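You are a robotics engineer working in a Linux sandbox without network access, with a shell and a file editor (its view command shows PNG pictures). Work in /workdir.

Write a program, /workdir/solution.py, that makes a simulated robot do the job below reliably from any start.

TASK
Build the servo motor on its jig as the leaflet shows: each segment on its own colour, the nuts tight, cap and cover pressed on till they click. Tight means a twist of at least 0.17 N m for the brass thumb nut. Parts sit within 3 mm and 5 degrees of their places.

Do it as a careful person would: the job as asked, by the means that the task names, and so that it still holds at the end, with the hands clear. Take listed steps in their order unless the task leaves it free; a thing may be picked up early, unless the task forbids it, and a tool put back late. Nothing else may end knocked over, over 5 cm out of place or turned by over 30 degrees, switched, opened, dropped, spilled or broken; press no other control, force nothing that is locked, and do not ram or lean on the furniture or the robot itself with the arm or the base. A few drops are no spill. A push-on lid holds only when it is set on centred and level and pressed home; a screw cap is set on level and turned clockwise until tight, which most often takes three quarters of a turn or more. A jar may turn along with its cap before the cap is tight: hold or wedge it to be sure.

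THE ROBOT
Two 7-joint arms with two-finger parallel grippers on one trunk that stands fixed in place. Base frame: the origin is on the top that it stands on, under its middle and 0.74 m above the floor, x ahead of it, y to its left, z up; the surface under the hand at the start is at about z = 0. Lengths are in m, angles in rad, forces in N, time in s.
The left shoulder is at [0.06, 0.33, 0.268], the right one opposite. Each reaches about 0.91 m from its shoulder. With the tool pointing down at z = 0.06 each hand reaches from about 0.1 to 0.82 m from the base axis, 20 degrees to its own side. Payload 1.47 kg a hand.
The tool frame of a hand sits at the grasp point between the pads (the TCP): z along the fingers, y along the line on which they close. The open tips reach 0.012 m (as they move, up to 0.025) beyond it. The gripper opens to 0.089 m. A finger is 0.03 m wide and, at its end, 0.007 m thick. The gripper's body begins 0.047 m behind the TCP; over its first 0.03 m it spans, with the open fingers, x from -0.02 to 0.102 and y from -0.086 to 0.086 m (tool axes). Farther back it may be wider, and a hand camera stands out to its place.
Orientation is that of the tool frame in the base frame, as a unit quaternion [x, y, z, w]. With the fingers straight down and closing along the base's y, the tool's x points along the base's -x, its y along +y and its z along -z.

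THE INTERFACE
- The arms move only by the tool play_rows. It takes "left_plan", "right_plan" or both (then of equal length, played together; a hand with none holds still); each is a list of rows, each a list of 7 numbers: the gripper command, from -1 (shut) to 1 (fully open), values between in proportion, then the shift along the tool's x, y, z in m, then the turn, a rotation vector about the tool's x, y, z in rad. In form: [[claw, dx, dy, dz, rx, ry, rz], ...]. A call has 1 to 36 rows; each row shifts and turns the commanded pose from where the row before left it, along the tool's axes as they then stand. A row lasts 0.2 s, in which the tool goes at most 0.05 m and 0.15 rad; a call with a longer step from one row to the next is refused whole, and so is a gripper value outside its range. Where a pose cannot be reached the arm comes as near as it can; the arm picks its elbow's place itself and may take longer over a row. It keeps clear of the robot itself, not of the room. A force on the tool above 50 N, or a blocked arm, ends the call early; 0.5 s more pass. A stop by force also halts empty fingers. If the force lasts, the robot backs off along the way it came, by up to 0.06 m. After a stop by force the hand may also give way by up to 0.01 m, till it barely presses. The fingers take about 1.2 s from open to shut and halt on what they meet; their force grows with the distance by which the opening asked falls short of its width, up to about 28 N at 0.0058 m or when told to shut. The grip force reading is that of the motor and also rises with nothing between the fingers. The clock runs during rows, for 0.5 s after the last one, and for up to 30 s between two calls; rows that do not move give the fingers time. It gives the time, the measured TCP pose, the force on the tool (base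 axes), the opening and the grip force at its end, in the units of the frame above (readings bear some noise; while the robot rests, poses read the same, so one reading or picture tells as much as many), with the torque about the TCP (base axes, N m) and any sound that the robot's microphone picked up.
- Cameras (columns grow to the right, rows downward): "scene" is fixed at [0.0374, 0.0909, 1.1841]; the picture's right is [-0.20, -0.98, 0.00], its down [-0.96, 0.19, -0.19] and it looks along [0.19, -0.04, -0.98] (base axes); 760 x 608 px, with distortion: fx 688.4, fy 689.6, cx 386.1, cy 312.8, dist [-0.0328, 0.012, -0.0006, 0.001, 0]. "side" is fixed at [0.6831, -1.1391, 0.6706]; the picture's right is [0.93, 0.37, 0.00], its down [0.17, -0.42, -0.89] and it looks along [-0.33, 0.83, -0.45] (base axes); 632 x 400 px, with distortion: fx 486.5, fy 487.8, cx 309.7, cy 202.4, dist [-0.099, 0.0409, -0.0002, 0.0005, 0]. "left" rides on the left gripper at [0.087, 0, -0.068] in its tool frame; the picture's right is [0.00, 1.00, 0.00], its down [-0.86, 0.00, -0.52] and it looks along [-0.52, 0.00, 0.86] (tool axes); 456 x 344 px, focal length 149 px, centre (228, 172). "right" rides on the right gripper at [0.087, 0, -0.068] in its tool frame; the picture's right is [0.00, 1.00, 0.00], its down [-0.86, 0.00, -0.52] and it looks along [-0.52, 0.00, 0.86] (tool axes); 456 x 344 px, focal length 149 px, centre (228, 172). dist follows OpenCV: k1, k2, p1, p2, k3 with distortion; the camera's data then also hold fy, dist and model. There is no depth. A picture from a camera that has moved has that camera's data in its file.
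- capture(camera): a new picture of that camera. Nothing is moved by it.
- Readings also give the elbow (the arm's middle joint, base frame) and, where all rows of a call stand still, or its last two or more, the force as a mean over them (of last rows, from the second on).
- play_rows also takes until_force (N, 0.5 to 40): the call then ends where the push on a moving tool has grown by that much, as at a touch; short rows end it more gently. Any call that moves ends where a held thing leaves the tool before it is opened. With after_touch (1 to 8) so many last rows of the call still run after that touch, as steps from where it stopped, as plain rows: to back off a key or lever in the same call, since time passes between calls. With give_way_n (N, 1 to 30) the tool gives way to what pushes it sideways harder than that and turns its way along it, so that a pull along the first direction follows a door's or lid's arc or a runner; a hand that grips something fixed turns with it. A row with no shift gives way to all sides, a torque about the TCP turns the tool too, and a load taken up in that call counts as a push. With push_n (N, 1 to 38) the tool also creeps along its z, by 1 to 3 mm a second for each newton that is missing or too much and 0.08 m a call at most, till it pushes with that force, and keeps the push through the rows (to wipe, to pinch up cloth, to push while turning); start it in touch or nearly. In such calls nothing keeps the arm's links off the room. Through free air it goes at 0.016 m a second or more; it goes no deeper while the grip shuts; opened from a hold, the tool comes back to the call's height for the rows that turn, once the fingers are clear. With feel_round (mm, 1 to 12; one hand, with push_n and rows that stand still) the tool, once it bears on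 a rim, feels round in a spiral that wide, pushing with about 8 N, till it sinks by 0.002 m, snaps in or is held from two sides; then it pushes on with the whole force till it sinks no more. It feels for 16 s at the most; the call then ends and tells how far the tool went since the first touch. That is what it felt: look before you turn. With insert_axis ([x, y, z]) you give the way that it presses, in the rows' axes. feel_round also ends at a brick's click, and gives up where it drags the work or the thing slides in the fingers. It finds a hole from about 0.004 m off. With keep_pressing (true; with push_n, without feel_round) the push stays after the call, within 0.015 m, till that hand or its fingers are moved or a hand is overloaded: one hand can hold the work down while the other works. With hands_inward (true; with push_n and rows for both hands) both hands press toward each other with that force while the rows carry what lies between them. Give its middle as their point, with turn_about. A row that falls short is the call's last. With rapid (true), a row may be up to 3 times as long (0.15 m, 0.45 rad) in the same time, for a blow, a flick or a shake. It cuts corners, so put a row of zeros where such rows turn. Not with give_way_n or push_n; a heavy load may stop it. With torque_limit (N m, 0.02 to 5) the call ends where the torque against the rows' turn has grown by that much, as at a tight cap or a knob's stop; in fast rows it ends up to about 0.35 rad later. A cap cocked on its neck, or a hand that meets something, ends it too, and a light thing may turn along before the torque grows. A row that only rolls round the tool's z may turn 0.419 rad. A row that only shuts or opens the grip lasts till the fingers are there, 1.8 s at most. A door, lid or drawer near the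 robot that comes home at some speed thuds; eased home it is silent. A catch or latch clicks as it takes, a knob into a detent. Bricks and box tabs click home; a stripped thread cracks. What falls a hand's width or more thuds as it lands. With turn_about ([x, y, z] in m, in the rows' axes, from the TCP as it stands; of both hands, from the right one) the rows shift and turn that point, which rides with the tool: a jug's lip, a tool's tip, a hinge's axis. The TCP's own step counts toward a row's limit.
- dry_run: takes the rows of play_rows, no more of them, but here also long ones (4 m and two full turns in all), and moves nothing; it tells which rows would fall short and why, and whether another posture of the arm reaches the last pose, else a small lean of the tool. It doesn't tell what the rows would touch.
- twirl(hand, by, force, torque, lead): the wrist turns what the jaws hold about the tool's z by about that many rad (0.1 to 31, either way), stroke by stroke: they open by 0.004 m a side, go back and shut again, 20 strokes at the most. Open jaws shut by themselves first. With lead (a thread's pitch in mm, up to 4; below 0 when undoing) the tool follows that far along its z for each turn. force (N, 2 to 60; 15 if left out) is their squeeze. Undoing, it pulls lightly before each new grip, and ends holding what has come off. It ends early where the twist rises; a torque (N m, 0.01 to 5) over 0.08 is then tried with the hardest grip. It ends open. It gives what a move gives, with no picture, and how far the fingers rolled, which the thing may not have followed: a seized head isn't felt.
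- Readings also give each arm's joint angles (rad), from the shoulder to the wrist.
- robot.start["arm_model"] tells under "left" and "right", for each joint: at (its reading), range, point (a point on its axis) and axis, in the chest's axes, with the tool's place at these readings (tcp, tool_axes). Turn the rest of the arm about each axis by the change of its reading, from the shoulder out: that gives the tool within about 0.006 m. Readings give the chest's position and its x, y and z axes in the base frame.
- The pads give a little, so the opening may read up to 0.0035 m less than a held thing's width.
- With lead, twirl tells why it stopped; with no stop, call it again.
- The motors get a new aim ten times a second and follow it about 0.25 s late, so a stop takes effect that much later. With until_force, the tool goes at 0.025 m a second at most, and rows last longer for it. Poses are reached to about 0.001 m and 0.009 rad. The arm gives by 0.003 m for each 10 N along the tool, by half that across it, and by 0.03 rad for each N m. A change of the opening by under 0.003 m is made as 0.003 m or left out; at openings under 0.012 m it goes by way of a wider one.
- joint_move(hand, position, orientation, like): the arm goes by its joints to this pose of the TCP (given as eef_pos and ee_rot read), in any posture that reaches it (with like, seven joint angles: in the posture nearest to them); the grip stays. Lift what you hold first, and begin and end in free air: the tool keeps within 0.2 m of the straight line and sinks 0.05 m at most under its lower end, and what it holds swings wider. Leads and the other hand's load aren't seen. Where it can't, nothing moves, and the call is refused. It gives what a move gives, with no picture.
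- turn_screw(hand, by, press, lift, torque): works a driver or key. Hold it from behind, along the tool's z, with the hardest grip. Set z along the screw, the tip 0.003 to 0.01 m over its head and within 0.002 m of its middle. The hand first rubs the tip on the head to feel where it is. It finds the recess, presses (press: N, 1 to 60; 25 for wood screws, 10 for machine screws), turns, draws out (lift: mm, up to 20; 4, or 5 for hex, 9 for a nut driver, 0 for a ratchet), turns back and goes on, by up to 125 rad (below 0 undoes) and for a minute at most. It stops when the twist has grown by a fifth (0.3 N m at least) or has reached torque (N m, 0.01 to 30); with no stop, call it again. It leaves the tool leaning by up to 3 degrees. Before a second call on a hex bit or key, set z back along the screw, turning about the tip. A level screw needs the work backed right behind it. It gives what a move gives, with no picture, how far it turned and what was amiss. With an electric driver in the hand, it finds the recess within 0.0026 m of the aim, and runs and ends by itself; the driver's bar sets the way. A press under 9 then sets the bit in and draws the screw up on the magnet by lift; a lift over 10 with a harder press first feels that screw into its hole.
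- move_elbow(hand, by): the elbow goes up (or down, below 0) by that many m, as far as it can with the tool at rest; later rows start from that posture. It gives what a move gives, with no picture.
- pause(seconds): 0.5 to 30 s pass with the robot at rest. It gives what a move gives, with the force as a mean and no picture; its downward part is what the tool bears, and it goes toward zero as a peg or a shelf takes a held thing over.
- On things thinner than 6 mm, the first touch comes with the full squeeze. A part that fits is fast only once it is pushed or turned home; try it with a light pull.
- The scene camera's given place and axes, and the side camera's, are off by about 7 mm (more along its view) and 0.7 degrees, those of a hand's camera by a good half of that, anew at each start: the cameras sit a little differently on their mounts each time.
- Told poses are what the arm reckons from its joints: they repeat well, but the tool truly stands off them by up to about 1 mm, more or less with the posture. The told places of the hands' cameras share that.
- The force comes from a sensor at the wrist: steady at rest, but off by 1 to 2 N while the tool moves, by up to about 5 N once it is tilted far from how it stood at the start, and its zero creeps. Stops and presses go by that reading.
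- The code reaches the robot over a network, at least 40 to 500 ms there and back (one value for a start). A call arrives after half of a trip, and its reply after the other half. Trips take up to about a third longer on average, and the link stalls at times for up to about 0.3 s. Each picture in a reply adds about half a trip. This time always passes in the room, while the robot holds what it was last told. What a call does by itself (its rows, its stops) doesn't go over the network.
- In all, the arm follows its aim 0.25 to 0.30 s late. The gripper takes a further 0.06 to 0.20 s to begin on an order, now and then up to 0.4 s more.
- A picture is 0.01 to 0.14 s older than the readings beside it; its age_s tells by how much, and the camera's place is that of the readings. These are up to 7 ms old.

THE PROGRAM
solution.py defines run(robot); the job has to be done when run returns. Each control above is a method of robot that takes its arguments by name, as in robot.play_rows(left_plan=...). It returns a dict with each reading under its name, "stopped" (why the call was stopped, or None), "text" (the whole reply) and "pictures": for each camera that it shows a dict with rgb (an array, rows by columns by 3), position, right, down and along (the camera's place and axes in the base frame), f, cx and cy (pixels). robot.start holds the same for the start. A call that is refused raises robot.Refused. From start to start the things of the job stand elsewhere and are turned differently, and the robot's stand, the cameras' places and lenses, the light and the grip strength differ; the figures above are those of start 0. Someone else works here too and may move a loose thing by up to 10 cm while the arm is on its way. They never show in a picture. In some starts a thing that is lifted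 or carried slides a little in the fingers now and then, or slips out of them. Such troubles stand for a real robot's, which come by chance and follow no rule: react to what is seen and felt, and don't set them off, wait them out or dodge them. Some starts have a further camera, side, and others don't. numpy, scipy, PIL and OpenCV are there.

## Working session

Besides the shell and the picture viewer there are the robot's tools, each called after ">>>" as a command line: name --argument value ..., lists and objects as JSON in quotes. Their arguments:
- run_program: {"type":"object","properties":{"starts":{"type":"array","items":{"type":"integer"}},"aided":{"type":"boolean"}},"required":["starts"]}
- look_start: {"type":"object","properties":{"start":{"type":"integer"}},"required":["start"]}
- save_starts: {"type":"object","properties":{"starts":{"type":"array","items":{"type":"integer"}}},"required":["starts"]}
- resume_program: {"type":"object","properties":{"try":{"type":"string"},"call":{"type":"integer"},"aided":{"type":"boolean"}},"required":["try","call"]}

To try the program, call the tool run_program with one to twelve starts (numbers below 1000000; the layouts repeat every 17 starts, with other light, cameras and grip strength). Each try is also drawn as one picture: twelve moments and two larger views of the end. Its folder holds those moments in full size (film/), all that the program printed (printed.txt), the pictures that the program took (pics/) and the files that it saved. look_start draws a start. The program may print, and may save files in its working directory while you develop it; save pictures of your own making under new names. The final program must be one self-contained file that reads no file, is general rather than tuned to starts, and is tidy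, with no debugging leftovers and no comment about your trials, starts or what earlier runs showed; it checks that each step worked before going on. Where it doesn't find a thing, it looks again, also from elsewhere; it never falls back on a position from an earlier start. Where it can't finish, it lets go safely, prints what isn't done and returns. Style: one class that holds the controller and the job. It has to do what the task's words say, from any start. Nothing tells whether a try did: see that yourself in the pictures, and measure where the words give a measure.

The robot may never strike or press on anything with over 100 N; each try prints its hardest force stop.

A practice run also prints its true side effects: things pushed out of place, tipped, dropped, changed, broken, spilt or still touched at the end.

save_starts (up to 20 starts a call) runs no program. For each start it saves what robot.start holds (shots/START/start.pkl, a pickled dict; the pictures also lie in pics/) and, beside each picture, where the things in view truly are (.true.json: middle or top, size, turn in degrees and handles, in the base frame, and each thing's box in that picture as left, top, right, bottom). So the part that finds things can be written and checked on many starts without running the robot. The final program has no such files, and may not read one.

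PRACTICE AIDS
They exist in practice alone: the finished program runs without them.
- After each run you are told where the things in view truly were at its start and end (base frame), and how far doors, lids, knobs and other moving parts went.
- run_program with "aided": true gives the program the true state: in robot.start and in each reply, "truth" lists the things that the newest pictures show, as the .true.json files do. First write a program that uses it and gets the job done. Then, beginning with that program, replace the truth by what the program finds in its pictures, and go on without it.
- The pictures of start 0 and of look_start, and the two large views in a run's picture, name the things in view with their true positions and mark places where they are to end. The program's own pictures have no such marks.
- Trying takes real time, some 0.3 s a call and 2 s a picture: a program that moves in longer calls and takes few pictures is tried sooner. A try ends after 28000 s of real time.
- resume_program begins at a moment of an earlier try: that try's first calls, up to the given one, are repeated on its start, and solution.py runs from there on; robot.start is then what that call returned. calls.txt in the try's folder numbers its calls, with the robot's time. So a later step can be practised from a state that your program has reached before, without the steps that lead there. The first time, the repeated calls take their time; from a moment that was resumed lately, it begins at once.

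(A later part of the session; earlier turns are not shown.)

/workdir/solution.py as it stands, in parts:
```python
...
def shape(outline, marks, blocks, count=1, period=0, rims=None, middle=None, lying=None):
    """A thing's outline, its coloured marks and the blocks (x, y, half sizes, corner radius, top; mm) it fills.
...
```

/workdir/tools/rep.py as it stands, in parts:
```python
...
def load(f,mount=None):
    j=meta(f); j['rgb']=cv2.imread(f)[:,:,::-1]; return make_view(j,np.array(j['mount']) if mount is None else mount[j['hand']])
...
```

```bash
cd /workdir; sed -n 331,700p solution.py
```

```text
def match(views, model, poses, cluttered=False):
    """From 0 to 1 for each pose: how well the views show this thing there, against the mat or, if cluttered, against anything."""
    scores, weights = [], []
    outline = placed(model.outline, poses)
    for view in views:
        distance = norm(view.position - np.r_[poses[:, :2].mean(0), 0])
        weight = sample(view.weight, project(view, outline[len(poses) // 2])).mean() / distance ** 2
        if weight < 0.05:
            continue
        edge = silhouette(view, outline, model.middle)
        step = np.dstack([edge[..., 3:], 0 * edge[..., :1]]) * max(2 * MM, 1.4 * distance / view.f)
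        outside, inside = project(view, edge[..., :3] + step), project(view, edge[..., :3] - step)
        contrast = colour_at(view, 'mat', outside) - colour_at(view, 'mat', inside)
        if cluttered:
            change = np.linalg.norm(np.log((sample(view.rgb, outside) + 25) / (sample(view.rgb, inside) + 25)), axis=-1)
            contrast = np.maximum(contrast, 0.7 * ramp(change, 0.2, 0.7) * colour_at(view, 'solid', inside))
        colours = [colour_at(view, colour, project(view, placed(points, poses))).mean(-1) for colour, points in model.marks]
        scores.append(np.clip(contrast, 0, 1).mean(-1) * np.prod(colours, 0) ** (1 / len(colours)))
        weights.append(weight)
    if not scores:
        return np.zeros(len(poses))
    scores = np.array(scores)
    weights = np.array(weights)[:, None] * (0.25 + scores)
    return (weights * scores).sum(0) / weights.sum(0)


def settle(views, model, xy, cluttered=False):
    """The best matching pose near a place, and its score."""
    yaws = np.arange(0, model.period, min(15 * DEG, 8 * MM / model.radius)) if model.period else np.zeros(1)
    pose, step = np.r_[xy, 0], max(2 * MM, model.radius / 20)
    for _ in range(3):
        shifts = step * np.arange(-2, 3)
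        poses = pose + np.array(list(itertools.product(shifts, shifts, yaws)))
        scores = match(views, model, poses, cluttered)
        pose, step = poses[scores.argmax()], step / 2
        yaws = step / model.radius * np.arange(-2, 3) * 2 if model.period else yaws
    return pose, float(scores.max())


def sightings(views, model, allowed, most=8, cluttered=False):
    """Likely places of a thing within the allowed cells, as (score, pose), the best first."""
    colour, points = model.marks[0]
    radii = np.hypot(*points[:, :2].T)
    inner = radii.min() if radii.min() > 20 * MM else 0
    outer = min(model.radius, 1.4 * model.girth) + 4 * MM
    coloured = mosaic(views, colour, points[0, 2]) * (allowed | cluttered).astype('f4')
    promise = (ring_mean(coloured, inner, radii.max()) - 0.7 * ring_mean(coloured, outer, outer + 5 * MM)) * allowed
    promise *= np.maximum(ring_mean(mosaic(views, 'mat', 0), outer, outer + 12 * MM) ** 0.7, 0.3 * cluttered)
    peaks = np.argwhere((promise == maximum_filter(promise, 7)) & (promise > 0.02))
    peaks = peaks[np.argsort(-promise[tuple(peaks.T)])[:most]]
    found = [settle(views, model, CORNER + CELL * peak, cluttered)[::-1] for peak in peaks]
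    return sorted(found, key=lambda sighting: -sighting[0])


def attitudes(kind, fallen):
    """The shapes in which a part may be found: standing, and also on its side if it may have fallen."""
    return [SHAPES[kind]] + [SHAPES[kind].lying] * bool(fallen and SHAPES[kind].lying)


def spot(views, kind, allowed, foot=0, fallen=False):
    """All that might be a part of this kind in the allowed cells of a surface at this height."""
    return [Record(kind=kind, model=model, pose=pose, foot=foot, score=score,
                   lost=False, fallen=fallen, inverted=False, snags=0, seen_by=None, job=None)
            for model in attitudes(kind, fallen)
            for score, pose in sightings(seen_from(views, foot), model, allowed, 4 + 2 * SHAPES[kind].count, fallen)]


def overlap(first, second):
    return (norm(first.pose[:2] - second.pose[:2]) < 0.6 * (first.model.girth + second.model.girth) + 5 * MM
            and (first.kind == second.kind or abs(first.foot - second.foot) < 20 * MM))


def recognise(spotted, wanted):
    """The best of what was spotted, as many of each kind as are wanted; each place goes to its best match."""
    things = []
    for thing in sorted(spotted, key=lambda thing: -thing.score):
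        if sum(other.kind == thing.kind for other in things) < wanted[thing.kind] and not any(overlap(thing, other) for other in things):
            things.append(thing)
    return things


def presence(views, part):
    """From 0 to 1: how much of a part's own colour most of the views show where it should be."""
    colour, points = part.model.marks[0]
    return np.median([colour_at(view, colour, project(view, placed(points, part.pose))).mean() for view in seen_from(views, part.foot)])


def shows_underside(view, part):
    """Whether a part that has a top and a bottom lies upside down, told by the shading of its face."""
    if part.kind not in UNDERSIDES or part.model is not SHAPES[part.kind]:
        return False
    first, second, ratio = UNDERSIDES[part.kind]
    first, second = (sample(view.raw, project(view, placed(points, part.pose))[None]).mean() for points in (first, second))
    return first < ratio * second


def true_to_shading(view, pose):
    """The pose of the cap on its side, whose outline is nearly square, turned so that its shading changes across its axis."""
    steps, poses = np.linspace(-6, 6, 7), pose + np.outer((0, np.pi / 2), (0, 0, 1))
    points = np.array([(0.75 * x, y, 7.8 + np.sqrt(7.8 ** 2 - y ** 2), 0, 0) for y in steps for x in steps]) * MM
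    profiles = sample(view.raw, project(view, placed(points, poses)))[..., 0].reshape(2, 7, 7).mean(2)
    return poses[np.argmax([np.polyval(np.polyfit(steps, profile, 2), steps).std() for profile in profiles])]


def carve(views):
    """For each cell the lowest height at which some view sees through to the mat."""
    heights = np.full(CELLS, TALLEST, 'f4')
    mats = [cv2.erode(np.uint8(255) * (mask(view, 'mat') > 100) * (view.weight > 0), np.ones((3, 3))) for view in views]
    for z in np.arange(TALLEST, -MM, -10 * MM):
        for view, mat in zip(views, mats):
            if view.position[2] > z + 30 * MM:
                heights[from_above(view, mat, z) > 127] = max(z, 0)
    return heights


def edges_in(view, points, mount, reach):
    """For outline points: whether an edge shows within `reach` pixels, where it is, and its normal."""
    normals = np.c_[points[:, 3:], np.zeros(len(points))] * 0.1 * MM
    pixels = project(view, points, mount)
    along = project(view, points[:, :3] + np.cross([0, 0, 1], normals), mount) - pixels
    across = along[:, ::-1] * (1, -1) / (np.linalg.norm(along, axis=1, keepdims=True) + 1e-12)
    across *= np.sign(((project(view, points[:, :3] + normals, mount) - pixels) * across).sum(1, keepdims=True))
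    steps = np.arange(-reach - 1, reach + 2.1, 0.25)
    line = sample(view.raw, pixels[:, None] + steps[:, None] * across[:, None], cv2.INTER_CUBIC)
    change = np.linalg.norm(line - line[:, -3:].mean(1, keepdims=True), axis=2)
    slope, steps = (change[:, :-6] - change[:, 6:]), steps[3:-3]
    outermost = slope / (1 + (change[:, 6:] / 25) ** 2)
    best = (outermost * np.exp(-0.5 * (steps / reach) ** 2)).argmax(1)
    near = slope * (abs(steps - steps[best, None] + 0.25) < 1.3)
    near = np.clip(near - 0.6 * near.max(1, keepdims=True), 1e-6, None)
    offset = (near * steps).sum(1) / near.sum(1)
    seen = (slope.max(1) > 12) & (abs(offset) < reach) & (sample(view.weight, pixels[None])[0] > 0.02)
    return seen, pixels + offset[:, None] * across, across


def fit_edges(views, rims, pose, spread, reaches, flats=np.zeros((0, 5)), swell=0):
    """Fits a thing's pose (3 numbers) and the camera's mount (6) to its edges, each within its spread.

    Rims are top edges of walls and count only where the wall is hidden; all edges may lie out or in by about
    `swell` pixels. Returns the nine numbers, that offset, and the share of the edge points that agree with them.
    """
    model = np.vstack([rims, flats])
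    start = np.r_[pose, views[0].mount, 0]
    spread = np.r_[spread, np.zeros(9 - len(spread)), swell]
    free = spread > 0

    def state(change):
        numbers = start.copy()
        numbers[free] += change * spread[free]
        return numbers

    def misfit(change):
        numbers = state(change)
        points = placed(model, numbers[:3])
        return np.concatenate([((project(view, points[seen], numbers[3:9]) - pixels) * across).sum(1) + numbers[9]
                               for view, seen, pixels, across in found] + [0.5 * change])

    change = np.zeros(free.sum())
    for reach in reaches:
        numbers, found, expected = state(change), [], 0
        points = placed(model, numbers[:3])
        for view in views:
            seen, pixels, across = edges_in(view, points, numbers[3:9], reach)
            towards = view.position - points[:, :3]
            shown = ((towards[:, :2] * points[:, 3:]).sum(1) < 0.08 * towards[:, 2]) | (np.arange(len(model)) >= len(rims))
            expected += (shown & (sample(view.weight, pixels[None])[0] > 0.02)).sum()
            seen &= shown
            found.append((view, seen, pixels[seen], across[seen]))
        change = least_squares(misfit, change, loss='cauchy', f_scale=max(0.4, reach / 4), max_nfev=10).x
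    return state(change), float((abs(misfit(change)[:-len(change)]) < 0.8).sum() / max(expected, 1))


# ---------------------------------------------------------------- the hand and its grips

SIDES = {'left': 1, 'right': -1}
WIDE = 88.8 * MM
FINGER = (7, 8, 14, 20, 29, 46), (0, 10, 13, 30, 45, 60)
CAMERA = np.array([87, 0, -68]) * MM
WRIST_LENGTH, WRIST_OFFSET = 0.2468, 0.076
UPPER_ARM, FOREARM = (0.0525, 0.293), (0.0775, 0.3425)
UP = np.array([0, 0, 1.0])
MOST_ROWS = 36
POSTS = 3
CARRY_GAP = 14 * MM
TOUCHED, LOOSENED = 'as was asked', 'left the tool'
SURVEY = ((0.3, 1.3), (0.5, 1.05), (0.3, 0.45), (0.55, 0.4), (0.55, -0.2), (0.3, -0.35), (0.55, -0.75), (0.28, -1.15))


def others(parts, part):
    return [other for other in parts if other is not part]


def cheapest(ways):
    return min(filter(None, ways), key=lambda way: way.cost, default=None)


def turn(vector):
    return cv2.Rodrigues(np.asarray(vector, float))[0]


def turn_between(first, second):
    """The rotation vector, in the first frame's axes, that takes it to the second."""
    return Rotation.from_matrix(first.T @ second).as_rotvec()


def pointing_down(yaw, tilt=0):
    """Tool axes with the camera looking towards `yaw`; a tilt leans the hand's body away from the camera."""
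    return turn(UP * yaw) @ np.diag([-1.0, 1, -1]) @ turn([0, tilt, 0])


def yaw_of(axes):
    return np.arctan2(-axes[0, 1], axes[1, 1])


def tip_depth(width):
    """How far the fingertips reach beyond the TCP at this opening."""
    return np.sqrt(0.055 ** 2 - (0.035465 - (WIDE - width) / 2) ** 2) - 0.030


def patch(x0, x1, half_y, z0, z1):
    """Points on a strip of the hand's underside (mm, tool axes) that slopes from z0 at x0 to z1 at x1."""
    along = np.linspace((x0, z0), (x1, z1), int(abs(x1 - x0) / 7) + 2)
    return np.array([(x, y, z) for x, z in along for y in np.linspace(-half_y, half_y, int(half_y / 3.5) + 2)]) * MM


BODY = np.vstack([patch(-22, 22, 50, -47, -47), patch(-32, -32, 50, -90, -90), patch(32, 32, 50, -90, -90),
                  patch(73, 102, 15, -52, -52), patch(30, 73, 6, -105, -66), patch(-56, -30, 16, -79, -79),
                  circle(56, -150, 24)[:, :3], circle(110, -195, 24)[:, :3]])


def hand_points(width):
    """Points on the underside of the fingers and of the palm, camera, plug and wrist, in tool axes."""
    fingers = [(x * MM, side * (width / 2 + out * MM), tip_depth(width) - MM * np.interp(out, *FINGER))
               for out in np.arange(0, 47, 3.5) for x in range(-15, 16, 5) for side in (-1, 1) if out < 25 or abs(x) <= 10]
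    return np.vstack([fingers, BODY])


def grip(width, tips, yaw=0, tilt=0, at=(0, 0), shift=0, cost=0):
    """A way to hold a part (mm): where the TCP is and how the tool stands, in the part's own frame."""
    axes = pointing_down(yaw, tilt)
    middle = np.r_[at + shift * heading(yaw), max(tips, 1.5 + 15 * abs(np.sin(tilt)))] * MM
    return Record(width=width * MM, axes=axes, position=middle - axes[:, 2] * tip_depth(width * MM),
                  cost=cost + 5 * abs(tilt) + 0.15 * abs(shift), then=None)


def grips_across(width, tips, yaws=(0,), tilts=(0, -0.2, 0.2, -0.35), shifts=(0, 5, -5, 10, -10), at=(0, 0), cost=0):
    return [grip(width, tips, yaw, tilt, at, shift, cost) for yaw in yaws for tilt in tilts for shift in shifts if not (tilt and shift)]


def segment_grips(before, after, rod_side):
    """Grips on a segment that keep the inner finger off the neighbours that already stand beside its pocket."""
    yaws = (np.pi / 2, -np.pi / 2)
    if not (before and after):
        return [grip(18, 31, yaw, at=(0, 4.5 * (before - after))) for yaw in yaws]
    lean = 26 * DEG
    return [grip(14, 44.2 + 15 * np.sin(lean), yaw, -rod_side * np.sign(yaw) * lean, (-2, rod_side * (15 * np.cos(lean) - 5.5)), cost=-2)
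            for yaw in yaws]


def bench_grips(part):
    """All the ways to hold a part that is only being moved about the bench."""
    kind, tilts, both_ways = part.kind, (0, -0.2, 0.2, -0.35, 0.35, -0.5, -0.64), np.array([-90, 90]) * DEG
    if part.model is not SHAPES[kind]:
        half, radius, _, top = part.model.blocks[0, 2:] / MM
        grips = []
        for cost, beside, at_ends in ((0, top / 2 - 8, top - 18), (2, top / 2 - 1, top - 8))[:1 + bool(part.foot)]:
            grips += grips_across(2 * radius, max(beside, 2), (0, np.pi), tilts, (0, 5, -5, 10, -10), cost=cost) * (kind != 'housing')
            grips += grips_across(2 * half, max(at_ends, 2), both_ways, tilts, (0, 6, -6), cost=cost) * (kind != 'rotor')
        return grips
    if kind.endswith('segment'):
        return (grips_across(18, 31, both_ways, tilts, (0, 5, -5)) + grips_across(14, 44.5, both_ways, (0,), (0, 5, -5), (-2, 0))
                + [grip(40, 28, yaw, tilt, (3.5, 0), cost=4) for yaw in (0, np.pi) for tilt in tilts])
    if kind == 'cover':
        return grips_across(40, 4, (0, np.pi), tilts) + grips_across(34, 4, both_ways, tilts)
    if kind == 'housing':
        return grips_across(7, 50, (0,), tilts, (0,), (0, 43.3)) + grips_across(7, 50, (0,), tilts, (0,), (0, -43.3))
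    if kind == 'shield':
        return grips_across(38.7, 17, ANY_YAW[:8], tilts[:4], (0,))
    if kind == 'rotor':
        return grips_across(12, 78, (0,), tilts, (0,))
    return grips_across(2 * part.model.radius / MM, 3, (0,), tilts[:5]) + [grip(2 * part.model.radius / MM, 3, 0, tilt, shift=6) for tilt in tilts[5:]]


def tipping_grips(part):
    """Slanting grips by which a part is tipped a quarter turn, x axis upward: off its side onto its foot, or off its head onto its side.

    Each also tells the shape that the part has then, and what the grip has become.
    """
    standing, lying = SHAPES[part.kind], SHAPES[part.kind].lying
    shapes = [(lying, lying.middle), (standing, 26.5 * MM if part.kind == 'rotor' else standing.top / 2)]
    (_, middle), (model, middle_after) = shapes if part.model is lying else shapes[::-1]
    if part.kind == 'housing':
        holds = [grip(8.5, 36, 0, 55 * DEG, (20, side * 43.3)) for side in (-1, 1)]
    elif part.kind == 'rotor':
        holds = [grip(42, 15, 0, 49 * DEG, (-3, 0))]
    else:
        holds = [grip(2 * lying.blocks[0, 3] / MM, middle / MM - 6, yaw, tilt * DEG, (-10 if part.kind.endswith('segment') else -7, 0))
                 for yaw, tilt in ((0, 55), (np.pi, -35))[:1 + (part.model is lying)]]
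    tip = turn([0, -np.pi / 2, 0])
    for hold in holds:
        position, axes = tip @ (hold.position - UP * middle) + UP * middle_after, tip @ hold.axes
        lowest = (position + hand_points(hold.width) @ axes.T)[:, 2].min()
        hold.model, hold.then = model, Record(width=hold.width, axes=axes, position=position + UP * max(0, 1.5 * MM - lowest))
    return holds


def dragging_grips(part):
    """The ways to set the closed fingertips on top of a loose part."""
    *_, radius, top = part.model.blocks[0] / MM
    return [grip(0, top, yaw, tilt, aside * heading(yaw + np.pi / 2), shift, 0.1 * abs(aside))
            for yaw in ANY_YAW for aside in ((radius - 8, 8 - radius) if radius > 30 else (0, 6, -6)) for tilt, shift in ((0, 0), (0, 9), (0, -9), (-0.3, 0), (0.3, 0))]


def turns_of(model):
    """The turns after which a shape is the same."""
    return np.arange(0, 2 * np.pi - 0.01, model.period) if model.period else ANY_YAW


def hold_pose(hold, pose, foot=0):
    """The tool's position and axes for a grip on a part at this pose (x, y, yaw) with its foot at this height."""
    about = turn(UP * pose[2])
    return np.r_[pose[:2], foot] + about @ hold.position, about @ hold.axes


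def blocks_at(model, pose, foot=0):
    """A thing's blocks where it stands, as rows of x, y, half sizes, corner radius, top and yaw."""
    blocks = model.blocks
    return np.c_[pose[:2] + blocks[:, :2] @ turn(UP * pose[2])[:2, :2].T, blocks[:, 2:5], blocks[:, 5] + foot, np.full(len(blocks), pose[2])]


def gaps_beside(blocks, points):
    """The level distance from each point to each block."""
    (x, y, half_x, half_y, radius, _, yaw), points = blocks.T.astype('f4'), points.astype('f4')
    dx, dy = points[..., :1] - x, points[..., 1:2] - y
    along, across = abs(dx * np.cos(yaw) + dy * np.sin(yaw)) - half_x, abs(dy * np.cos(yaw) - dx * np.sin(yaw)) - half_y
    return np.hypot(np.maximum(along, 0), np.maximum(across, 0)) + np.minimum(np.maximum(along, across), 0) - radius


def tops_near(blocks, places, reach):
    """For each place the height of the tallest block within this level distance."""
    tops = np.zeros(places.shape[:-1])
    for block in blocks:
        tops = np.maximum(tops, (gaps_beside(block[None], places)[..., 0] < reach) * block[5])
    return tops


def cheapest_path(costs, start, goal):
    """The cells from start to goal through a grid of costs over x, y and yaw, the last of which goes round."""
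    index, links = np.arange(costs.size).reshape(costs.shape), []
    for move in itertools.product((0, 1), (-1, 0, 1), (-1, 0, 1)):
        if move > (0, 0, 0):
            inner = np.s_[move[0]:, max(move[1], 0):costs.shape[1] + min(move[1], 0)]
            ends = index[inner].ravel(), np.roll(index, move, (0, 1, 2))[inner].ravel()
            links.append((norm(move) * (costs.flat[ends[0]] + costs.flat[ends[1]]), *ends))
    weights, *ends = np.hstack(links)
    graph = csr_matrix((weights, np.array(ends, int)), (costs.size, costs.size))
    onward = dijkstra(graph, directed=False, indices=index[tuple(goal)], return_predecessors=True)[1]
    path = [index[tuple(start)]]
    while onward[path[-1]] >= 0:
        path.append(onward[path[-1]])
    return np.transpose(np.unravel_index(path, costs.shape))


def step(kind, grips, touches, foot, entry, at=(0, 0), yaws=ANY_YAW, release=None, clicks=False, probes=None):
    """One part's way onto the jig (mm, jig frame).

    Its foot may first meet the jig at `entry` and ends at `foot`; where the hand cannot take it that far, it is let go
    at `release`. `touches` are the ways to set the fingertips on its top once it is there. A large part that is caught
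    is tried at its `probes` (shifts and turns); a small one feels its way in.
    """
```

```bash
cd /workdir; grep -n "^class \|^def step\|# ------" solution.py; sed -n 700,1085p solution.py
```

```text
18:# ---------------------------------------------------------------- geometry
80:# ---------------------------------------------------------------- the things
186:# ---------------------------------------------------------------- pictures
503:# ---------------------------------------------------------------- the hand and its grips
694:def step(kind, grips, touches, foot, entry, at=(0, 0), yaws=ANY_YAW, release=None, clicks=False, probes=None):
733:class ServoBuilder:
765:    # ------------------------------------------------------------ readings and plain moves
838:    # ------------------------------------------------------------ the arms' reach
908:    # ------------------------------------------------------------ room to move
1072:    # ------------------------------------------------------------ looking
1277:    # ------------------------------------------------------------ choosing a grip
1363:    # ------------------------------------------------------------ taking and putting
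1484:    # ------------------------------------------------------------ fitting
1620:    # ------------------------------------------------------------ the job
    """
    return Record(kind=kind, grips=grips, touches=touches, foot=foot * MM, entry=entry * MM, at=np.array(at) * MM, yaws=yaws,
                  release=(release or foot) * MM, clicks=clicks, probes=probes, place=(kind, *at, foot))


def near_rods(*degrees):
    return (RODS[:, None] + np.array(degrees) * DEG).ravel()


NEAR = np.c_[circle(1.1, 0, 6)[[0, 3, 1, 4, 2, 5], 1::-1], np.zeros(6)]
PROBES = np.vstack([NEAR, np.c_[circle(2.1, 0, 10)[[0, 5, 1, 6, 9, 4, 2, 7, 8, 3], 1::-1], np.zeros(10)]])
TURNING_PROBES = np.vstack([[(0, 0, DEG), (0, 0, -DEG)], NEAR, NEAR + (0, 0, DEG), NEAR - (0, 0, DEG), PROBES[6:]])
FIRST_BEARING = step('bearing', grips_across(32, 5, shifts=(0, 4, -4)), [grip(0, 10)], 28, 34, yaws=near_rods(165, 180, 195), release=30)
UP_TO_NUTS = [
    step('ring', grips_across(80, 2, shifts=(0,)), [grip(52, 10)], 75, 79, yaws=near_rods(0, 60), probes=PROBES),
    step('rotor', grips_across(12, 78, shifts=(0,)), [grip(0, 139)], 29, 85, probes=PROBES),
    step('housing', grips_across(7, 51, (0, np.pi), (0,), (0,), (0, 43.3)), [grip(0, 68, yaw, at=(0, 43.3)) for yaw in (np.pi / 2, -np.pi / 2)],
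         28, 85, yaws=near_rods(-50, -30, -10), release=63, probes=PROBES),
    step('bearing', grips_across(32, 2), [grip(19, 10)], 92, 168, release=98),
    step('shield', grips_across(38.7, 17, ANY_YAW[:8], shifts=(0,)), grips_across(28, 27, ANY_YAW[:8], (0,), (0,)), 92, 168,
         yaws=RODS, probes=TURNING_PROBES),
    *(step('nut', grips_across(24, 5.5, shifts=(0, 4, -4)), [grip(0, 14)], 106.5, 117, 54 * heading(rod),
           rod + np.array([0, 20, -20, 180, 200, 160]) * DEG, release=111.5) for rod in RODS),
]
AFTER_NUTS = [
    step('seal', grips_across(26, 4), [grip(16, 10)], 114, 168, release=120.5),
    step('spacer', grips_across(18, 3), [grip(12, 10)], 126, 168),
    step('pulley', grips_across(34.8, 8), [grip(19, 22)], 136, 168),
    step('cover', [grip(40, 5, tilt=-0.2), grip(40, 5, shift=-10)], [grip(0, 14, shift=-11)], 33.6, 40, (-67.3, 0), (0,), clicks=True),
    step('cap', grips_across(15.6, 5), [grip(0, 14)], 160, 168, clicks=True),
]


class ServoBuilder:
    """Finds the jig and the parts, and builds the motor step by step."""

    def __init__(self, robot):
        self.robot = robot
        self.now = robot.start
        chest = np.array(robot.start['chest position'])
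        self.arms = {}
        for hand in SIDES:
            model = {name: np.array(value, float) for name, value in robot.start['arm_model'][hand].items()}
            self.arms[hand] = Record(at=model['at'], limits=model['range'], points=model['point'] + chest, axes=model['axis'],
                                     tcp=model['tcp'] + chest, tool=model['tool_axes'].T, shoulder=model['point'][1] + chest)
        self.aims = {hand: self.pose(hand) for hand in SIDES}
        self.opening = {hand: WIDE for hand in SIDES}
        self.mounts = {hand: np.zeros(6) for hand in SIDES}
        self.jig = {}
        self.colours = []
        self.loose = []
        self.built = []
        self.order = []
        self.done = set()
        self.shaken = False
        self.tight = False
        self.clicked = False
        self.misses = []
        self.mishaps = []
        self.target = None
        self.held = None
        self.active = None
        self.room = None
        self.background = []

    # ------------------------------------------------------------ readings and plain moves

    def pose(self, hand):
        return np.array(self.now[hand + '_eef_pos']), Rotation.from_quat(self.now[hand + '_ee_rot']).as_matrix()

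    def height(self, hand):
        return self.now[hand + '_eef_pos'][2]

    def width(self, hand):
        return self.now[hand + '_grip_width']

    def note(self, hand, reply, aim=None):
        """Takes in the reply to a move towards an aim; gives why it stopped, and raises if the part in the hand is gone."""
        self.now, stopped = reply, reply['stopped'] or ''
        self.clicked |= 'snap' in reply['text'] or 'click' in reply['text']
        if aim is None or stopped and TOUCHED not in stopped:
            aim = self.pose(hand)
        elif stopped:
            start, way = self.aims[hand][0], aim[0] - self.aims[hand][0]
            aim = start + way * ((self.pose(hand)[0] - start) @ way) / (way @ way + 1e-12), aim[1]
        self.aims[hand] = aim
        if LOOSENED in stopped:
            self.now = self.robot.pause(seconds=1.5)
        if self.held and self.width(hand) < max(self.opening[hand] + 0.4 * MM, self.held.grip.width - 5 * MM):
            held, self.held = self.held, None
            position, axes = self.pose(hand)
            held.part.pose = np.r_[(position - axes @ held.grip.axes.T @ held.grip.position)[:2], 0]
            held.part.lost, held.part.fallen, held.part.foot = True, True, position[2] - held.grip.position[2]
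            self.loose.append(held.part)
            raise RuntimeError(f'the {held.part.kind} slipped out of the fingers')
        return stopped

    def follow(self, hand, poses, **options):
        """Takes the tool through poses, one to a row; each row makes up for the rounding of the last."""
        claw, (position, axes), rows = float(np.clip(2 * self.opening[hand] / WIDE - 1, -1, 1)), self.aims[hand], []
        for point, frame in poses:
            row = np.round(np.r_[(point - position) @ axes, turn_between(axes, frame)], 4)
            rows.append([claw, *row.tolist()])
            position, axes = position + axes @ row[:3], axes @ turn(row[3:])
        reply = self.robot.play_rows(**{hand + '_plan': rows}, **options)
        return self.note(hand, reply, None if 'push_n' in options or 'out of reach' in reply['text'] else (position, axes))

    def glide(self, hand, position, axes=None, pace=30 * MM, **options):
        """A straight move at so much a row; gives why it stopped, if it did."""
        goal = self.aims[hand][1] if axes is None else axes
        for _ in range(8):
            here, stand = self.aims[hand]
            roll = turn_between(stand, goal)
            length = max(norm(position - here) / pace, norm(roll) / 0.12)
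            shares = eased(length) if pace > 10 * MM else np.linspace(0, 1, int(length) + 2)[1:]
            poses = [(here + share * (position - here), stand @ turn(share * roll)) for share in shares[:MOST_ROWS]]
            stopped = self.follow(hand, poses, **options)
            if LOOSENED not in stopped and (stopped or len(shares) <= MOST_ROWS):
                break
        return stopped

    def set_opening(self, hand, width):
        self.opening[hand] = min(width, WIDE)
        self.glide(hand, *self.aims[hand])
        return self.width(hand)

    def move(self, hand, position, axes=None):
        """A straight move through free air; tells whether the arm reached its end."""
        stopped = self.glide(hand, position, axes)
        if stopped:
            raise RuntimeError(f'the {hand} arm was stopped: {stopped}')
        return norm(self.pose(hand)[0] - position) < 4 * MM

    def lower(self, hand, z, force=4, pace=2 * MM):
        """Straight down to this height; tells whether it met something on the way."""
        here = self.aims[hand][0]
        return z < here[2] - 0.2 * MM and bool(self.glide(hand, np.r_[here[:2], z], pace=pace, until_force=force))

    # ------------------------------------------------------------ the arms' reach

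    def forward(self, hand, joints):
        """The tool's position and axes at these joint angles, and how they change with each."""
        arm, about, shift, axes, points = self.arms[hand], np.eye(3), np.zeros(3), [], []
        for axis, point, change in zip(arm.axes, arm.points, joints - arm.at):
            axes.append(about @ axis)
            points.append(about @ point + shift)
            about = about @ turn(axis * change)
            shift = points[-1] - about @ point
        position = about @ arm.tcp + shift
        return position, about @ arm.tool, np.vstack([np.cross(axes, position - points).T, np.transpose(axes)])

    def solve(self, hand, position, axes, joints):
        """Joint angles for a pose, near the given ones."""
        for _ in range(25):
            here, stand, slopes = self.forward(hand, joints)
            error = np.r_[position - here, stand @ turn_between(stand, axes)]
            if norm(error) < 2e-4:
                break
            change = slopes.T @ np.linalg.solve(slopes @ slopes.T + 1e-4 * np.eye(6), error)
            joints = np.clip(joints + change / max(1, norm(change) / 0.4), *self.arms[hand].limits.T)
        return joints

    def wrist(self, hand, position, axes):
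        """The wrist's bearing, level distance and height as seen from the shoulder, for one position or an array of them."""
        x, y, z = np.moveaxis(position - WRIST_LENGTH * axes[:, 2] - self.arms[hand].shoulder, -1, 0)
        return np.arctan2(y, x), np.hypot(x, y), z

    def upright_posture(self, hand, position, axes):
        """Joint angles with the elbow straight above the line from the shoulder to the wrist."""
        bearing, out, up = self.wrist(hand, position, axes)
        upper, fore, span = norm(UPPER_ARM), norm(FOREARM), np.hypot(out - WRIST_OFFSET, up)
        lift = np.arccos(np.clip((upper ** 2 + span ** 2 - fore ** 2) / (2 * upper * span), -1, 1))
        bend = np.arccos(np.clip((upper ** 2 + fore ** 2 - span ** 2) / (2 * upper * fore), -1, 1))
        shoulder = np.arctan2(out - WRIST_OFFSET, up) - lift - np.arctan2(*UPPER_ARM)
        elbow = np.pi - bend + np.arctan2(*UPPER_ARM) + np.arctan2(*FOREARM)
        roll = -wrap(yaw_of(axes) - bearing - np.pi)
        guess = np.array([-SIDES[hand] * bearing, shoulder, 0, elbow, 0, np.pi - shoulder - elbow, -SIDES[hand] * roll])
        return self.solve(hand, position, axes, np.clip(guess, *self.arms[hand].limits.T))

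    def reaches(self, hand, position, axes):
        """Whether the upright posture takes the tool to a pose with the elbow up and all joints clear of their limits."""
        joints = self.upright_posture(hand, position, axes)
        return (norm(self.forward(hand, joints)[0] - position) < MM and abs(joints[2]) < 1 and joints[5] > 0.4
                and abs(joints[:, None] - self.arms[hand].limits).min() > 0.1)

    def strain(self, hand, position, axes, lift=50 * MM):
        """How awkward a pose is for the arm, with room to lift from it; infinite where it is out of reach."""
        bearing, out, up = self.wrist(hand, position, axes)
        far, near = np.hypot(out - WRIST_OFFSET, up + lift), np.hypot(out, up)
        roll = abs(wrap(yaw_of(axes) - bearing - np.pi))
        own = self.arms[hand].shoulder[:2]

        def distance(shoulder, point=np.zeros(3)):
            return np.linalg.norm((position + axes @ point)[..., :2] - shoulder, axis=-1)

        inner = np.minimum(distance(own, -0.03 * UP) - 0.02, distance(own, CAMERA) - 0.03)
        across = np.min([distance(own * (1, -1), point) + slack for point, slack in ((0 * UP, 0), (-WRIST_LENGTH * UP, 0), (CAMERA, 0.045))], 0)
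        beyond = (far > 0.64) | (near < 0.19) | (roll > 2.85) | (inner < 0.095) | (abs(bearing) > 2.3) | (across < 0.2)
        limits = ramp(far, 0.56, 0.64), ramp(near, 0.25, 0.19), ramp(across, 0.27, 0.2), ramp(inner, 0.115, 0.085)
        return np.where(beyond, np.inf, 3 * np.sum(np.square(limits), 0) + 0.1 * roll + 1.5 * ramp(roll, 2.4, 2.85))[()]

    def within_reach(self, hand, position, axes, z):
        """The point at this height over a position, moved in or out as far as the upright posture needs."""
        point = np.r_[position[:2], z]
        bearing, out, up = self.wrist(hand, point, axes)
        nearest, farthest = (WRIST_OFFSET + np.sqrt(max(span ** 2 - up ** 2, 0.09 ** 2)) for span in (0.15, 0.638))
        return point + heading3(bearing) * (np.clip(out, nearest, farthest) - out)

    # ------------------------------------------------------------ room to move

    def obstacles(self, without=None, motor=True, loose=True):
        """The blocks of the robot's mast, bases and feet, the jig, the loose things and what is built so far."""
        blocks = [[(0, 0, 0, 0, 0.04, 1, 0)], [(*arm.shoulder[:2], 0, 0, 0.05, 0.15, 0) for arm in self.arms.values()],
                  [(0, 0, 0, 0, 0.055, 0.03, 0)], [(*arm.shoulder[:2], 0, 0, 0.068, 0.02, 0) for arm in self.arms.values()]]
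        blocks += [blocks_at(JIG, pose) for pose in list(self.jig.values())[:motor]]
        blocks += [blocks_at(part.model, part.pose, part.foot) for part in self.loose * loose + self.built * motor
                   if part is not without and not part.lost]
        return np.vstack(blocks)

    def from_plate(self, places):
        """The level distance of each place from the jig's plate."""
        return gaps_beside(blocks_at(JIG, next(iter(self.jig.values())))[:1], places)[..., 0]

    def gap(self, points, blocks):
        """The least distance from the points to the blocks, and that to the fixed things of the room."""
        blocks = blocks[gaps_beside(blocks, points.mean(0)) < 0.25]
        to_blocks = np.maximum(gaps_beside(blocks, points), points[:, 2:] - blocks[:, 5]).min(initial=1)
        return to_blocks, np.maximum(self.room[tuple(cell_of(points).T)], points[:, 2:] - LEVELS).min()

    def body(self, hand):
        """Points of the hand as it is now, and of what it holds, in tool axes."""
        points = hand_points(self.width(hand))
        if self.held:
            hold, outline = self.held.grip, self.held.part.model.outline[:, :3]
            foot = np.vstack([outline * (share, share, 0) for share in (1, 0.7, 0.35)]) - UP * self.held.sag
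            points = np.vstack([points, (foot - hold.position) @ hold.axes])
        return points

    def awkwardness(self, hand, position, axes, width, blocks):
        """The cost of a tool pose by its reach and the room round it; infinite where it cannot be taken."""
        cost = self.strain(hand, position, axes)
        if cost == np.inf:
            return cost
        to_blocks, to_room = self.gap(position + hand_points(width) @ axes.T, blocks)
        if to_blocks < -6 * MM:
            return np.inf
        cost += 2 * sum(hand == side and norm(position - point) < 15 * MM and norm(turn_between(axes, frame)) < 0.2 for side, point, frame in self.mishaps)
        return cost + 2.5 * ramp(to_blocks, 10 * MM, 0) ** 2 + 60 * ramp(to_blocks, 1.5 * MM, -6 * MM) + 12 * ramp(to_room, 25 * MM, 0) ** 2

    def hover(self, hand, position, axes, margin=18 * MM):
        """The lowest point straight above a position at which the hand is clear of everything."""
        points, blocks = position + self.body(hand) @ axes.T, self.obstacles()[POSTS:]
        for lift in np.arange(0, 0.2, 8 * MM):
            to_blocks, to_room = self.gap(points + UP * lift, blocks)
            if min(to_blocks, points[:, 2].min() + lift) > margin and (self.held or to_room > 5 * MM or lift > 0.11):
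                break
        return position + UP * lift

    def rise(self, hand, z=None):
        """Straight up, gently at first: to this height or into free air, as far as the arm reaches there."""
        here, axes = self.aims[hand]
        z = self.hover(hand, here, axes)[2] if z is None else z
        if z > here[2] + MM:
            self.glide(hand, np.r_[here[:2], min(z, here[2] + 7 * MM)], pace=3.5 * MM)
        if z > here[2] + 8 * MM:
            self.glide(hand, np.r_[here[:2], z], pace=20 * MM)

    def travel(self, hand, position, axes):
        """From free air to free air, as low as the things on the way allow; ends as near as the arm's reach allows."""
        if self.active not in (None, hand):
            self.park(self.active)
        self.active = hand
        (here, stand), points, blocks = self.pose(hand), self.body(hand), self.obstacles()

        def least_gap(poses):
            return min(min(self.gap(point + points @ frame.T, blocks)) for point, frame, *_ in poses)

        needed, routes = min(30 * MM, least_gap([(here, stand), (position, axes)]) - 3 * MM), []
        for z in np.arange(max(here[2], position[2]), 0.47, 25 * MM):
            first, last = self.within_reach(hand, here, stand, z), self.within_reach(hand, position, axes, z)
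            begin = self.solve(hand, first, stand, np.array(self.now[hand + '_joint angles']))
            end = self.upright_posture(hand, last, axes)
            poses = [self.forward(hand, joints) for joints in np.linspace(begin, end, 8 + int(10 * norm(end - begin)))]
            poses += [(point, stand) for point in np.linspace(here, first, 5)] + [(point, axes) for point in np.linspace(last, position, 5)]
            routes.append((least_gap(poses), -z, first, last, begin, end))
            if routes[-1][0] >= needed:
                break
        _, _, first, last, begin, end = max(routes, key=lambda route: route[:2])
        if norm(first - here) > 4 * MM:
            self.move(hand, first)
        for joints in np.linspace(begin, end, int(abs(end[0] - begin[0]) / 1.2) + 2)[1:-1]:
            self.swing(hand, *self.forward(hand, joints)[:2], joints)
        self.swing(hand, last, axes, end)
        if norm(last - position) > 0.5 * MM:
            self.move(hand, position, axes)

    def swing(self, hand, position, axes, joints):
        reply = self.robot.joint_move(hand=hand, position=position.tolist(), like=joints.tolist(),
                                      orientation=Rotation.from_matrix(axes).as_quat().tolist())
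        stopped = self.note(hand, reply, (position, axes))
        if stopped and LOOSENED not in stopped:
            raise RuntimeError(f'the {hand} arm was stopped: {stopped}')

    def route(self, hand, position, axes):
        """Poses, a row apart, that take the held part to above a pose: low over the mat, round the other things, up beside the jig."""
        (here, stand), blocks, points = self.aims[hand], self.obstacles(), self.body(hand) @ axes.T
        posts, things = (tops_near(some, GRID[::2, ::2], 13 * MM) for some in (blocks[:POSTS], blocks[POSTS:]))
        everything = np.max([posts, things, ((self.room[::2, ::2] < 25 * MM) * LEVELS).max(2)], 0)
        to_climb = np.maximum(things, ((self.room[::2, ::2] < 4 * MM) * np.minimum(LEVELS, 0.12)).max(2))

        def clear_height(places, angle, ground=everything):
            turned = points @ turn(UP * angle).T
            cells = cell_of(places[..., None, :2] + turned[:, :2]) // 2
            return (ground[cells[..., 0], cells[..., 1]] - turned[:, 2]).max(-1) + CARRY_GAP

        ends = np.array([np.r_[here[:2], wrap(yaw_of(stand) - yaw_of(axes))], np.r_[position[:2], 0]])
        first, last = cell_of(np.array([ends.min(0) - 0.16, ends.max(0) + 0.16])) // 4 * 4
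        places = GRID[first[0]:last[0] + 1:4, first[1]:last[1] + 1:4]
        crowding, on_jig = ramp(gaps_beside(blocks, places).min(2), 80 * MM, 20 * MM), self.from_plate(places) < 30 * MM
        heights = np.dstack([np.maximum(clear_height(places, angle), on_jig * max(here[2], position[2])) for angle in ANY_YAW])
        strains = np.dstack([self.strain(hand, np.dstack([places, heights[..., k]]), turn(UP * angle) @ axes, 0) for k, angle in enumerate(ANY_YAW)])
        costs = 1 + crowding[..., None] + (heights - heights.min()) / (12 * MM) + np.minimum(strains, 500)
        steps = np.array([4 * CELL, 4 * CELL, ANY_YAW[1]])
        nodes = np.round((ends - np.r_[places[0, 0], 0]) / steps).astype(int) % costs.shape
        path = cheapest_path(costs, *nodes) * steps + np.r_[places[0, 0], 0]
        path = np.vstack([ends[0], path, ends[1]])
        path[::-1, 2] = np.unwrap(path[::-1, 2])
        for _ in range(4):
            path[1:-1] = (path[:-2] + 2 * path[1:-1] + path[2:]) / 4
        z = maximum_filter(np.array([clear_height(place, place[2], to_climb) for place in path]), 5, mode='nearest')
        z[-1] = max(z[-1], position[2])
        z = grey_closing(z, 9, mode='nearest')
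        on_jig = self.from_plate(path) < 30 * MM
        z = np.maximum(z, on_jig * z[on_jig].max(initial=0))
        path = np.vstack([np.r_[ends[0, :2], path[0, 2], here[2]], np.c_[path, z]])
        changes = np.diff(path, axis=0) / (22 * MM, 22 * MM, 0.13, 25 * MM)
        changes[changes[:, 3] < 0, 3] *= 4
        rows = np.r_[0, np.linalg.norm(changes, axis=1).cumsum()]
        marks = rows[-1] * eased(rows[-1])
        path = np.transpose([np.interp(marks, rows, column) for column in path.T])
        return [(np.array([x, y, z]), turn(UP * angle) @ axes) for x, y, angle, z in path]

    def carry(self, position, axes):
        """Takes the held part to the free air above a pose; by the joints if the arm cannot follow the low route."""
        hand = self.held.hand
        self.rise(hand)
        here, stand = self.aims[hand]
        level = turn(UP * (yaw_of(stand) - yaw_of(axes))) @ axes
        if norm(turn_between(stand, level)) > 0.04:
            self.move(hand, here + UP * 30 * MM, level)
        for _ in range(2):
            poses = self.route(hand, position, axes)
            for begin in range(0, len(poses), MOST_ROWS):
                stopped = self.follow(hand, poses[begin:begin + MOST_ROWS])
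                if stopped and LOOSENED not in stopped:
                    raise RuntimeError(f'the {hand} arm was stopped: {stopped}')
                if norm(self.aims[hand][0] - poses[begin:begin + MOST_ROWS][-1][0]) > 3 * MM:
                    break
            if norm(self.aims[hand][0][:2] - position[:2]) < 10 * MM and self.move(hand, np.r_[position[:2], self.aims[hand][0][2]], axes):
                return
        self.travel(hand, poses[-1][0], axes)

    def polar_pose(self, hand, radius, bearing, z):
        """A pose by its distance and outward bearing from the shoulder, with the camera looking back."""
        bearing *= SIDES[hand]
        return np.r_[self.arms[hand].shoulder[:2] + radius * heading(bearing), z], pointing_down(bearing + np.pi)

    def park(self, hand):
        self.active = None
        self.travel(hand, *self.polar_pose(hand, 0.47, 1.1, 0.36))
        self.active = None

    # ------------------------------------------------------------ looking

    def look(self, hand):
        return make_view(self.robot.capture(camera=hand)['pictures'][hand], self.mounts[hand])

    def map_room(self, heights):
        """Keeps, for each height level, how far each cell is from anything fixed that reaches it."""
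        heights = cv2.morphologyEx(cv2.morphologyEx(heights, cv2.MORPH_OPEN, np.ones((3, 3))), cv2.MORPH_CLOSE, np.ones((7, 7)))
        self.room = np.dstack([CELL * cv2.distanceTransform((heights < level - 15 * MM).astype('u1'), cv2.DIST_L2, 3) for level in LEVELS])

    def survey(self):
        """Pictures of the whole bench from above everything that stands on it."""
        views = []
        for hand in SIDES:
```

```bash
cd /workdir; python3 - <<'E'
import pickle,glob,numpy as np
from scipy.spatial.transform import Rotation as R
out=[]
for f in sorted(glob.glob('shots/*/start.pkl')):
    s=pickle.load(open(f,'rb'))
    for h in ('left','right'):
        p=s['pictures'][h]; A=R.from_quat(s[h+'_ee_rot']).as_matrix()
        out.append([*((np.array(p['position'])-s[h+'_eef_pos'])@A*1000),*(np.array(p['along'])@A),p['f'],p['cx'],p['cy'],*p['rgb'].shape[:2],'dist' in p, s[h+'_eef_pos'][2], *s['chest position']])
out=np.array(out,float); np.set_printoptions(precision=3,suppress=True,linewidth=200)
print(len(out)); print(out.min(0)); print(out.max(0))
E
ls runs | grep -E "^05[5-9]" | head -30; grep -h -i "twist" runs/056_*/log.txt | cut -c1-260 | tail -8; awk 'length>150' solution.py | wc -l; grep -n "open(\|truth\|import os\|pickle" solution.py
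```

```text
34
[ 85.693  -0.672 -68.627  -0.519  -0.002   0.855 149.2   228.    172.    344.    456.      0.      0.293  -0.     -0.      0.268]
[ 87.4     0.6   -65.172  -0.515   0.003   0.857 149.2   228.    172.    344.    456.      0.      0.398   0.      0.      0.268]
055_start6001
055_start6006
055_start6007
055_start6009
055_start6012
055_start6014
055_start6015
055_start6016
056_start6019
056_start6020
056_start6021
056_start6022
056_start6025
056_start6027
056_start6028
056_start6034
057_start6028
058_start6028
059_start8000
059_start8001
059_start8002
059_start8003
741 t=1821 twirl r [312.7 -53.1 136.3] y=-82 w=35.5 F=[-0.9, -0.6, -0.8] {'by': 12, 'torque': 0.22}  [1532] the twist at the wrist rose to the torque asked for fingers rolled: 0.017 strokes: 2
749 t=1882 twirl r [ 312.7 -147.2  133.9] y=-89 w=35.5 F=[-1.1, -0.5, -1.0] {'by': 12, 'torque': 0.22}  [1629] the twist at the wrist rose to the torque asked for fingers rolled: 5.637 strokes: 6
757 t=1908 twirl r [ 393.6 -100.1  135.6] y=165 w=36.7 F=[-1.3, -0.3, -1.0] {'by': 12, 'torque': 0.22}  [1666] the twist at the wrist rose to the torque asked for fingers rolled: 0.506 strokes: 2
765 t=1931 twirl r [313.  -53.7 135.9] y=139 w=35.5 F=[-1.2, -0.9, -0.8] {'by': 12, 'torque': 0.22}  [1693] the twist at the wrist rose to the torque asked for fingers rolled: 0.017 strokes: 2
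773 t=1969 twirl r [ 312.7 -147.2  135. ] y=-174 w=35.5 F=[-1.2, -0.9, -0.6] {'by': 12, 'torque': 0.22}  [1740] the twist at the wrist rose to the torque asked for fingers rolled: 3.718 strokes: 4
781 t=1993 twirl r [ 394.3 -100.1  136. ] y=-174 w=36.7 F=[-1.6, -1.2, -1.1] {'by': 12, 'torque': 0.22}  [1770] the twist at the wrist rose to the torque asked for fingers rolled: 0.017 strokes: 2
789 t=2017 twirl r [312.7 -53.4 136. ] y=124 w=35.5 F=[-1.1, -1.0, -0.8] {'by': 12, 'torque': 0.22}  [1802] the twist at the wrist rose to the torque asked for fingers rolled: 0.297 strokes: 2
797 t=2045 twirl r [ 312.4 -147.1  135.2] y=178 w=36.7 F=[-1.5, -0.9, -0.6] {'by': 12, 'torque': 0.22}  [1841] the twist at the wrist rose to the torque asked for fingers rolled: 0.541 strokes: 2
4
```

```bash
cd /workdir; cat tools/wrapper.py; cat tools/build.py
```

```text
import sys; sys.path.insert(0,'/workdir/tools'); import dev
def run(robot): dev.main(robot)
import glob
s=''.join(open(f).read() for f in sorted(glob.glob('/workdir/src/[a-z]_*.py')))
open('/workdir/job.py','w').write(s); print(len(s.split('\n')),'lines')
import re
open('/workdir/final.py','w').write(''.join(l for l in open('/workdir/job.py') if not re.match(r"\s+print\('(caught|felt|pressed)'",l)))
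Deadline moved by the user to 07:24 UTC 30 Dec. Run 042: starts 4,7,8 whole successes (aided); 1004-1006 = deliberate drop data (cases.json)
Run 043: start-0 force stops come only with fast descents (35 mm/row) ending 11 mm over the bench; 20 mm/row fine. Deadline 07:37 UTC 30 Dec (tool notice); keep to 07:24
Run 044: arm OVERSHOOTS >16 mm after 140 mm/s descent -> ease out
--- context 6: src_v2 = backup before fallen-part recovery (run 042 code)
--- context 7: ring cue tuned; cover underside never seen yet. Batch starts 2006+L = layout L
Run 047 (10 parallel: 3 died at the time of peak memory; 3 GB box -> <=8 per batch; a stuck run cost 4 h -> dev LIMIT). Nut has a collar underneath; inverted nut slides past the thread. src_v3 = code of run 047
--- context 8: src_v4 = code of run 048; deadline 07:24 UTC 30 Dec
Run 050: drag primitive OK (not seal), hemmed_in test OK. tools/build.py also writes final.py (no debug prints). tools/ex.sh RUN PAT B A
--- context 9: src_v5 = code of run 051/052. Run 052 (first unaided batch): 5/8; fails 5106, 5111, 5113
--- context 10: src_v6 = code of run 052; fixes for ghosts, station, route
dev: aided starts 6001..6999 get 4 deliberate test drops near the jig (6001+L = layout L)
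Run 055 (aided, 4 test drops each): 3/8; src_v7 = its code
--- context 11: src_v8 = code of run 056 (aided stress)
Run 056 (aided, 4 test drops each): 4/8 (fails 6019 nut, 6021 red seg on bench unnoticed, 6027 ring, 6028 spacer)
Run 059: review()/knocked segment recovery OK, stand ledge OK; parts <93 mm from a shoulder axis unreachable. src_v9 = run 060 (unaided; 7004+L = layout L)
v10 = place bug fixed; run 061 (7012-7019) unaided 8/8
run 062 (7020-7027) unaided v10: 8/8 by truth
```

```bash
cd /workdir; grep -H "twirl" runs/*/log.txt | grep "0.22" | sed -E 's/^runs\/([^\/]*)\/log.txt:.*\] (.*) fingers rolled.*/\1 \2/' | sed -E 's/^([^ ]*) /\1\t/' | sort | uniq -c | awk -F'\t' '{split($1,a," "); c[$2]+=a[1]; s[$2]=s[$2]" "a[2]} END{for(k in c) print c[k], k, "|", substr(s[k],1,300)}'; grep -H "twirl" runs/*/log.txt | grep "too hard" | cut -c1-250 | tail -12; head -c 600 runs/062_start7027/printed.txt; tail -c 300 runs/062_start7027/printed.txt
```

```text
72  |  047_start2007 047_start2009 048_start2019 048_start2025 048_start2026 055_start6006
3 {'by': 12, 'torque': 0.22}  the twist at the wrist rose to the torque asked for |  034_start1
3 {'by': 6, 'torque': 0.22}  the twist at the wrist rose to the torque asked for |  034_start1
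271 the twist at the wrist rose to the torque asked for |  042_start2 042_start4 042_start7 042_start8 047_start2007 047_start2009 047_start2012 047_start2015 047_start2017 047_start2018 048_start2019 048_start2020 048_start2025 048_start2026 051_start2040 051_start2041 051_start2042 051_start2045 051_start2047 051_start2048 051_start2050 051_start2056 055
the bearing slipped out of the fingers
the bearing slipped out of the fingers
the yellow segment does not go into its place
the yellow segment slipped out of the fingers
the green segment slipped out of the fingers
the green segment is no longer where it was seen
the green segment is no longer where it was seen
the fingers did not close on the green segment
the green segment is not to be felt where it was seen
the green segment slipped out of the fingers
the green segment does not go into its place
he fingers
the green segment is no longer where it was seen
the green segment is no longer where it was seen
the fingers did not close on the green segment
the green segment is not to be felt where it was seen
the green segment slipped out of the fingers
the green segment does not go into its place
```

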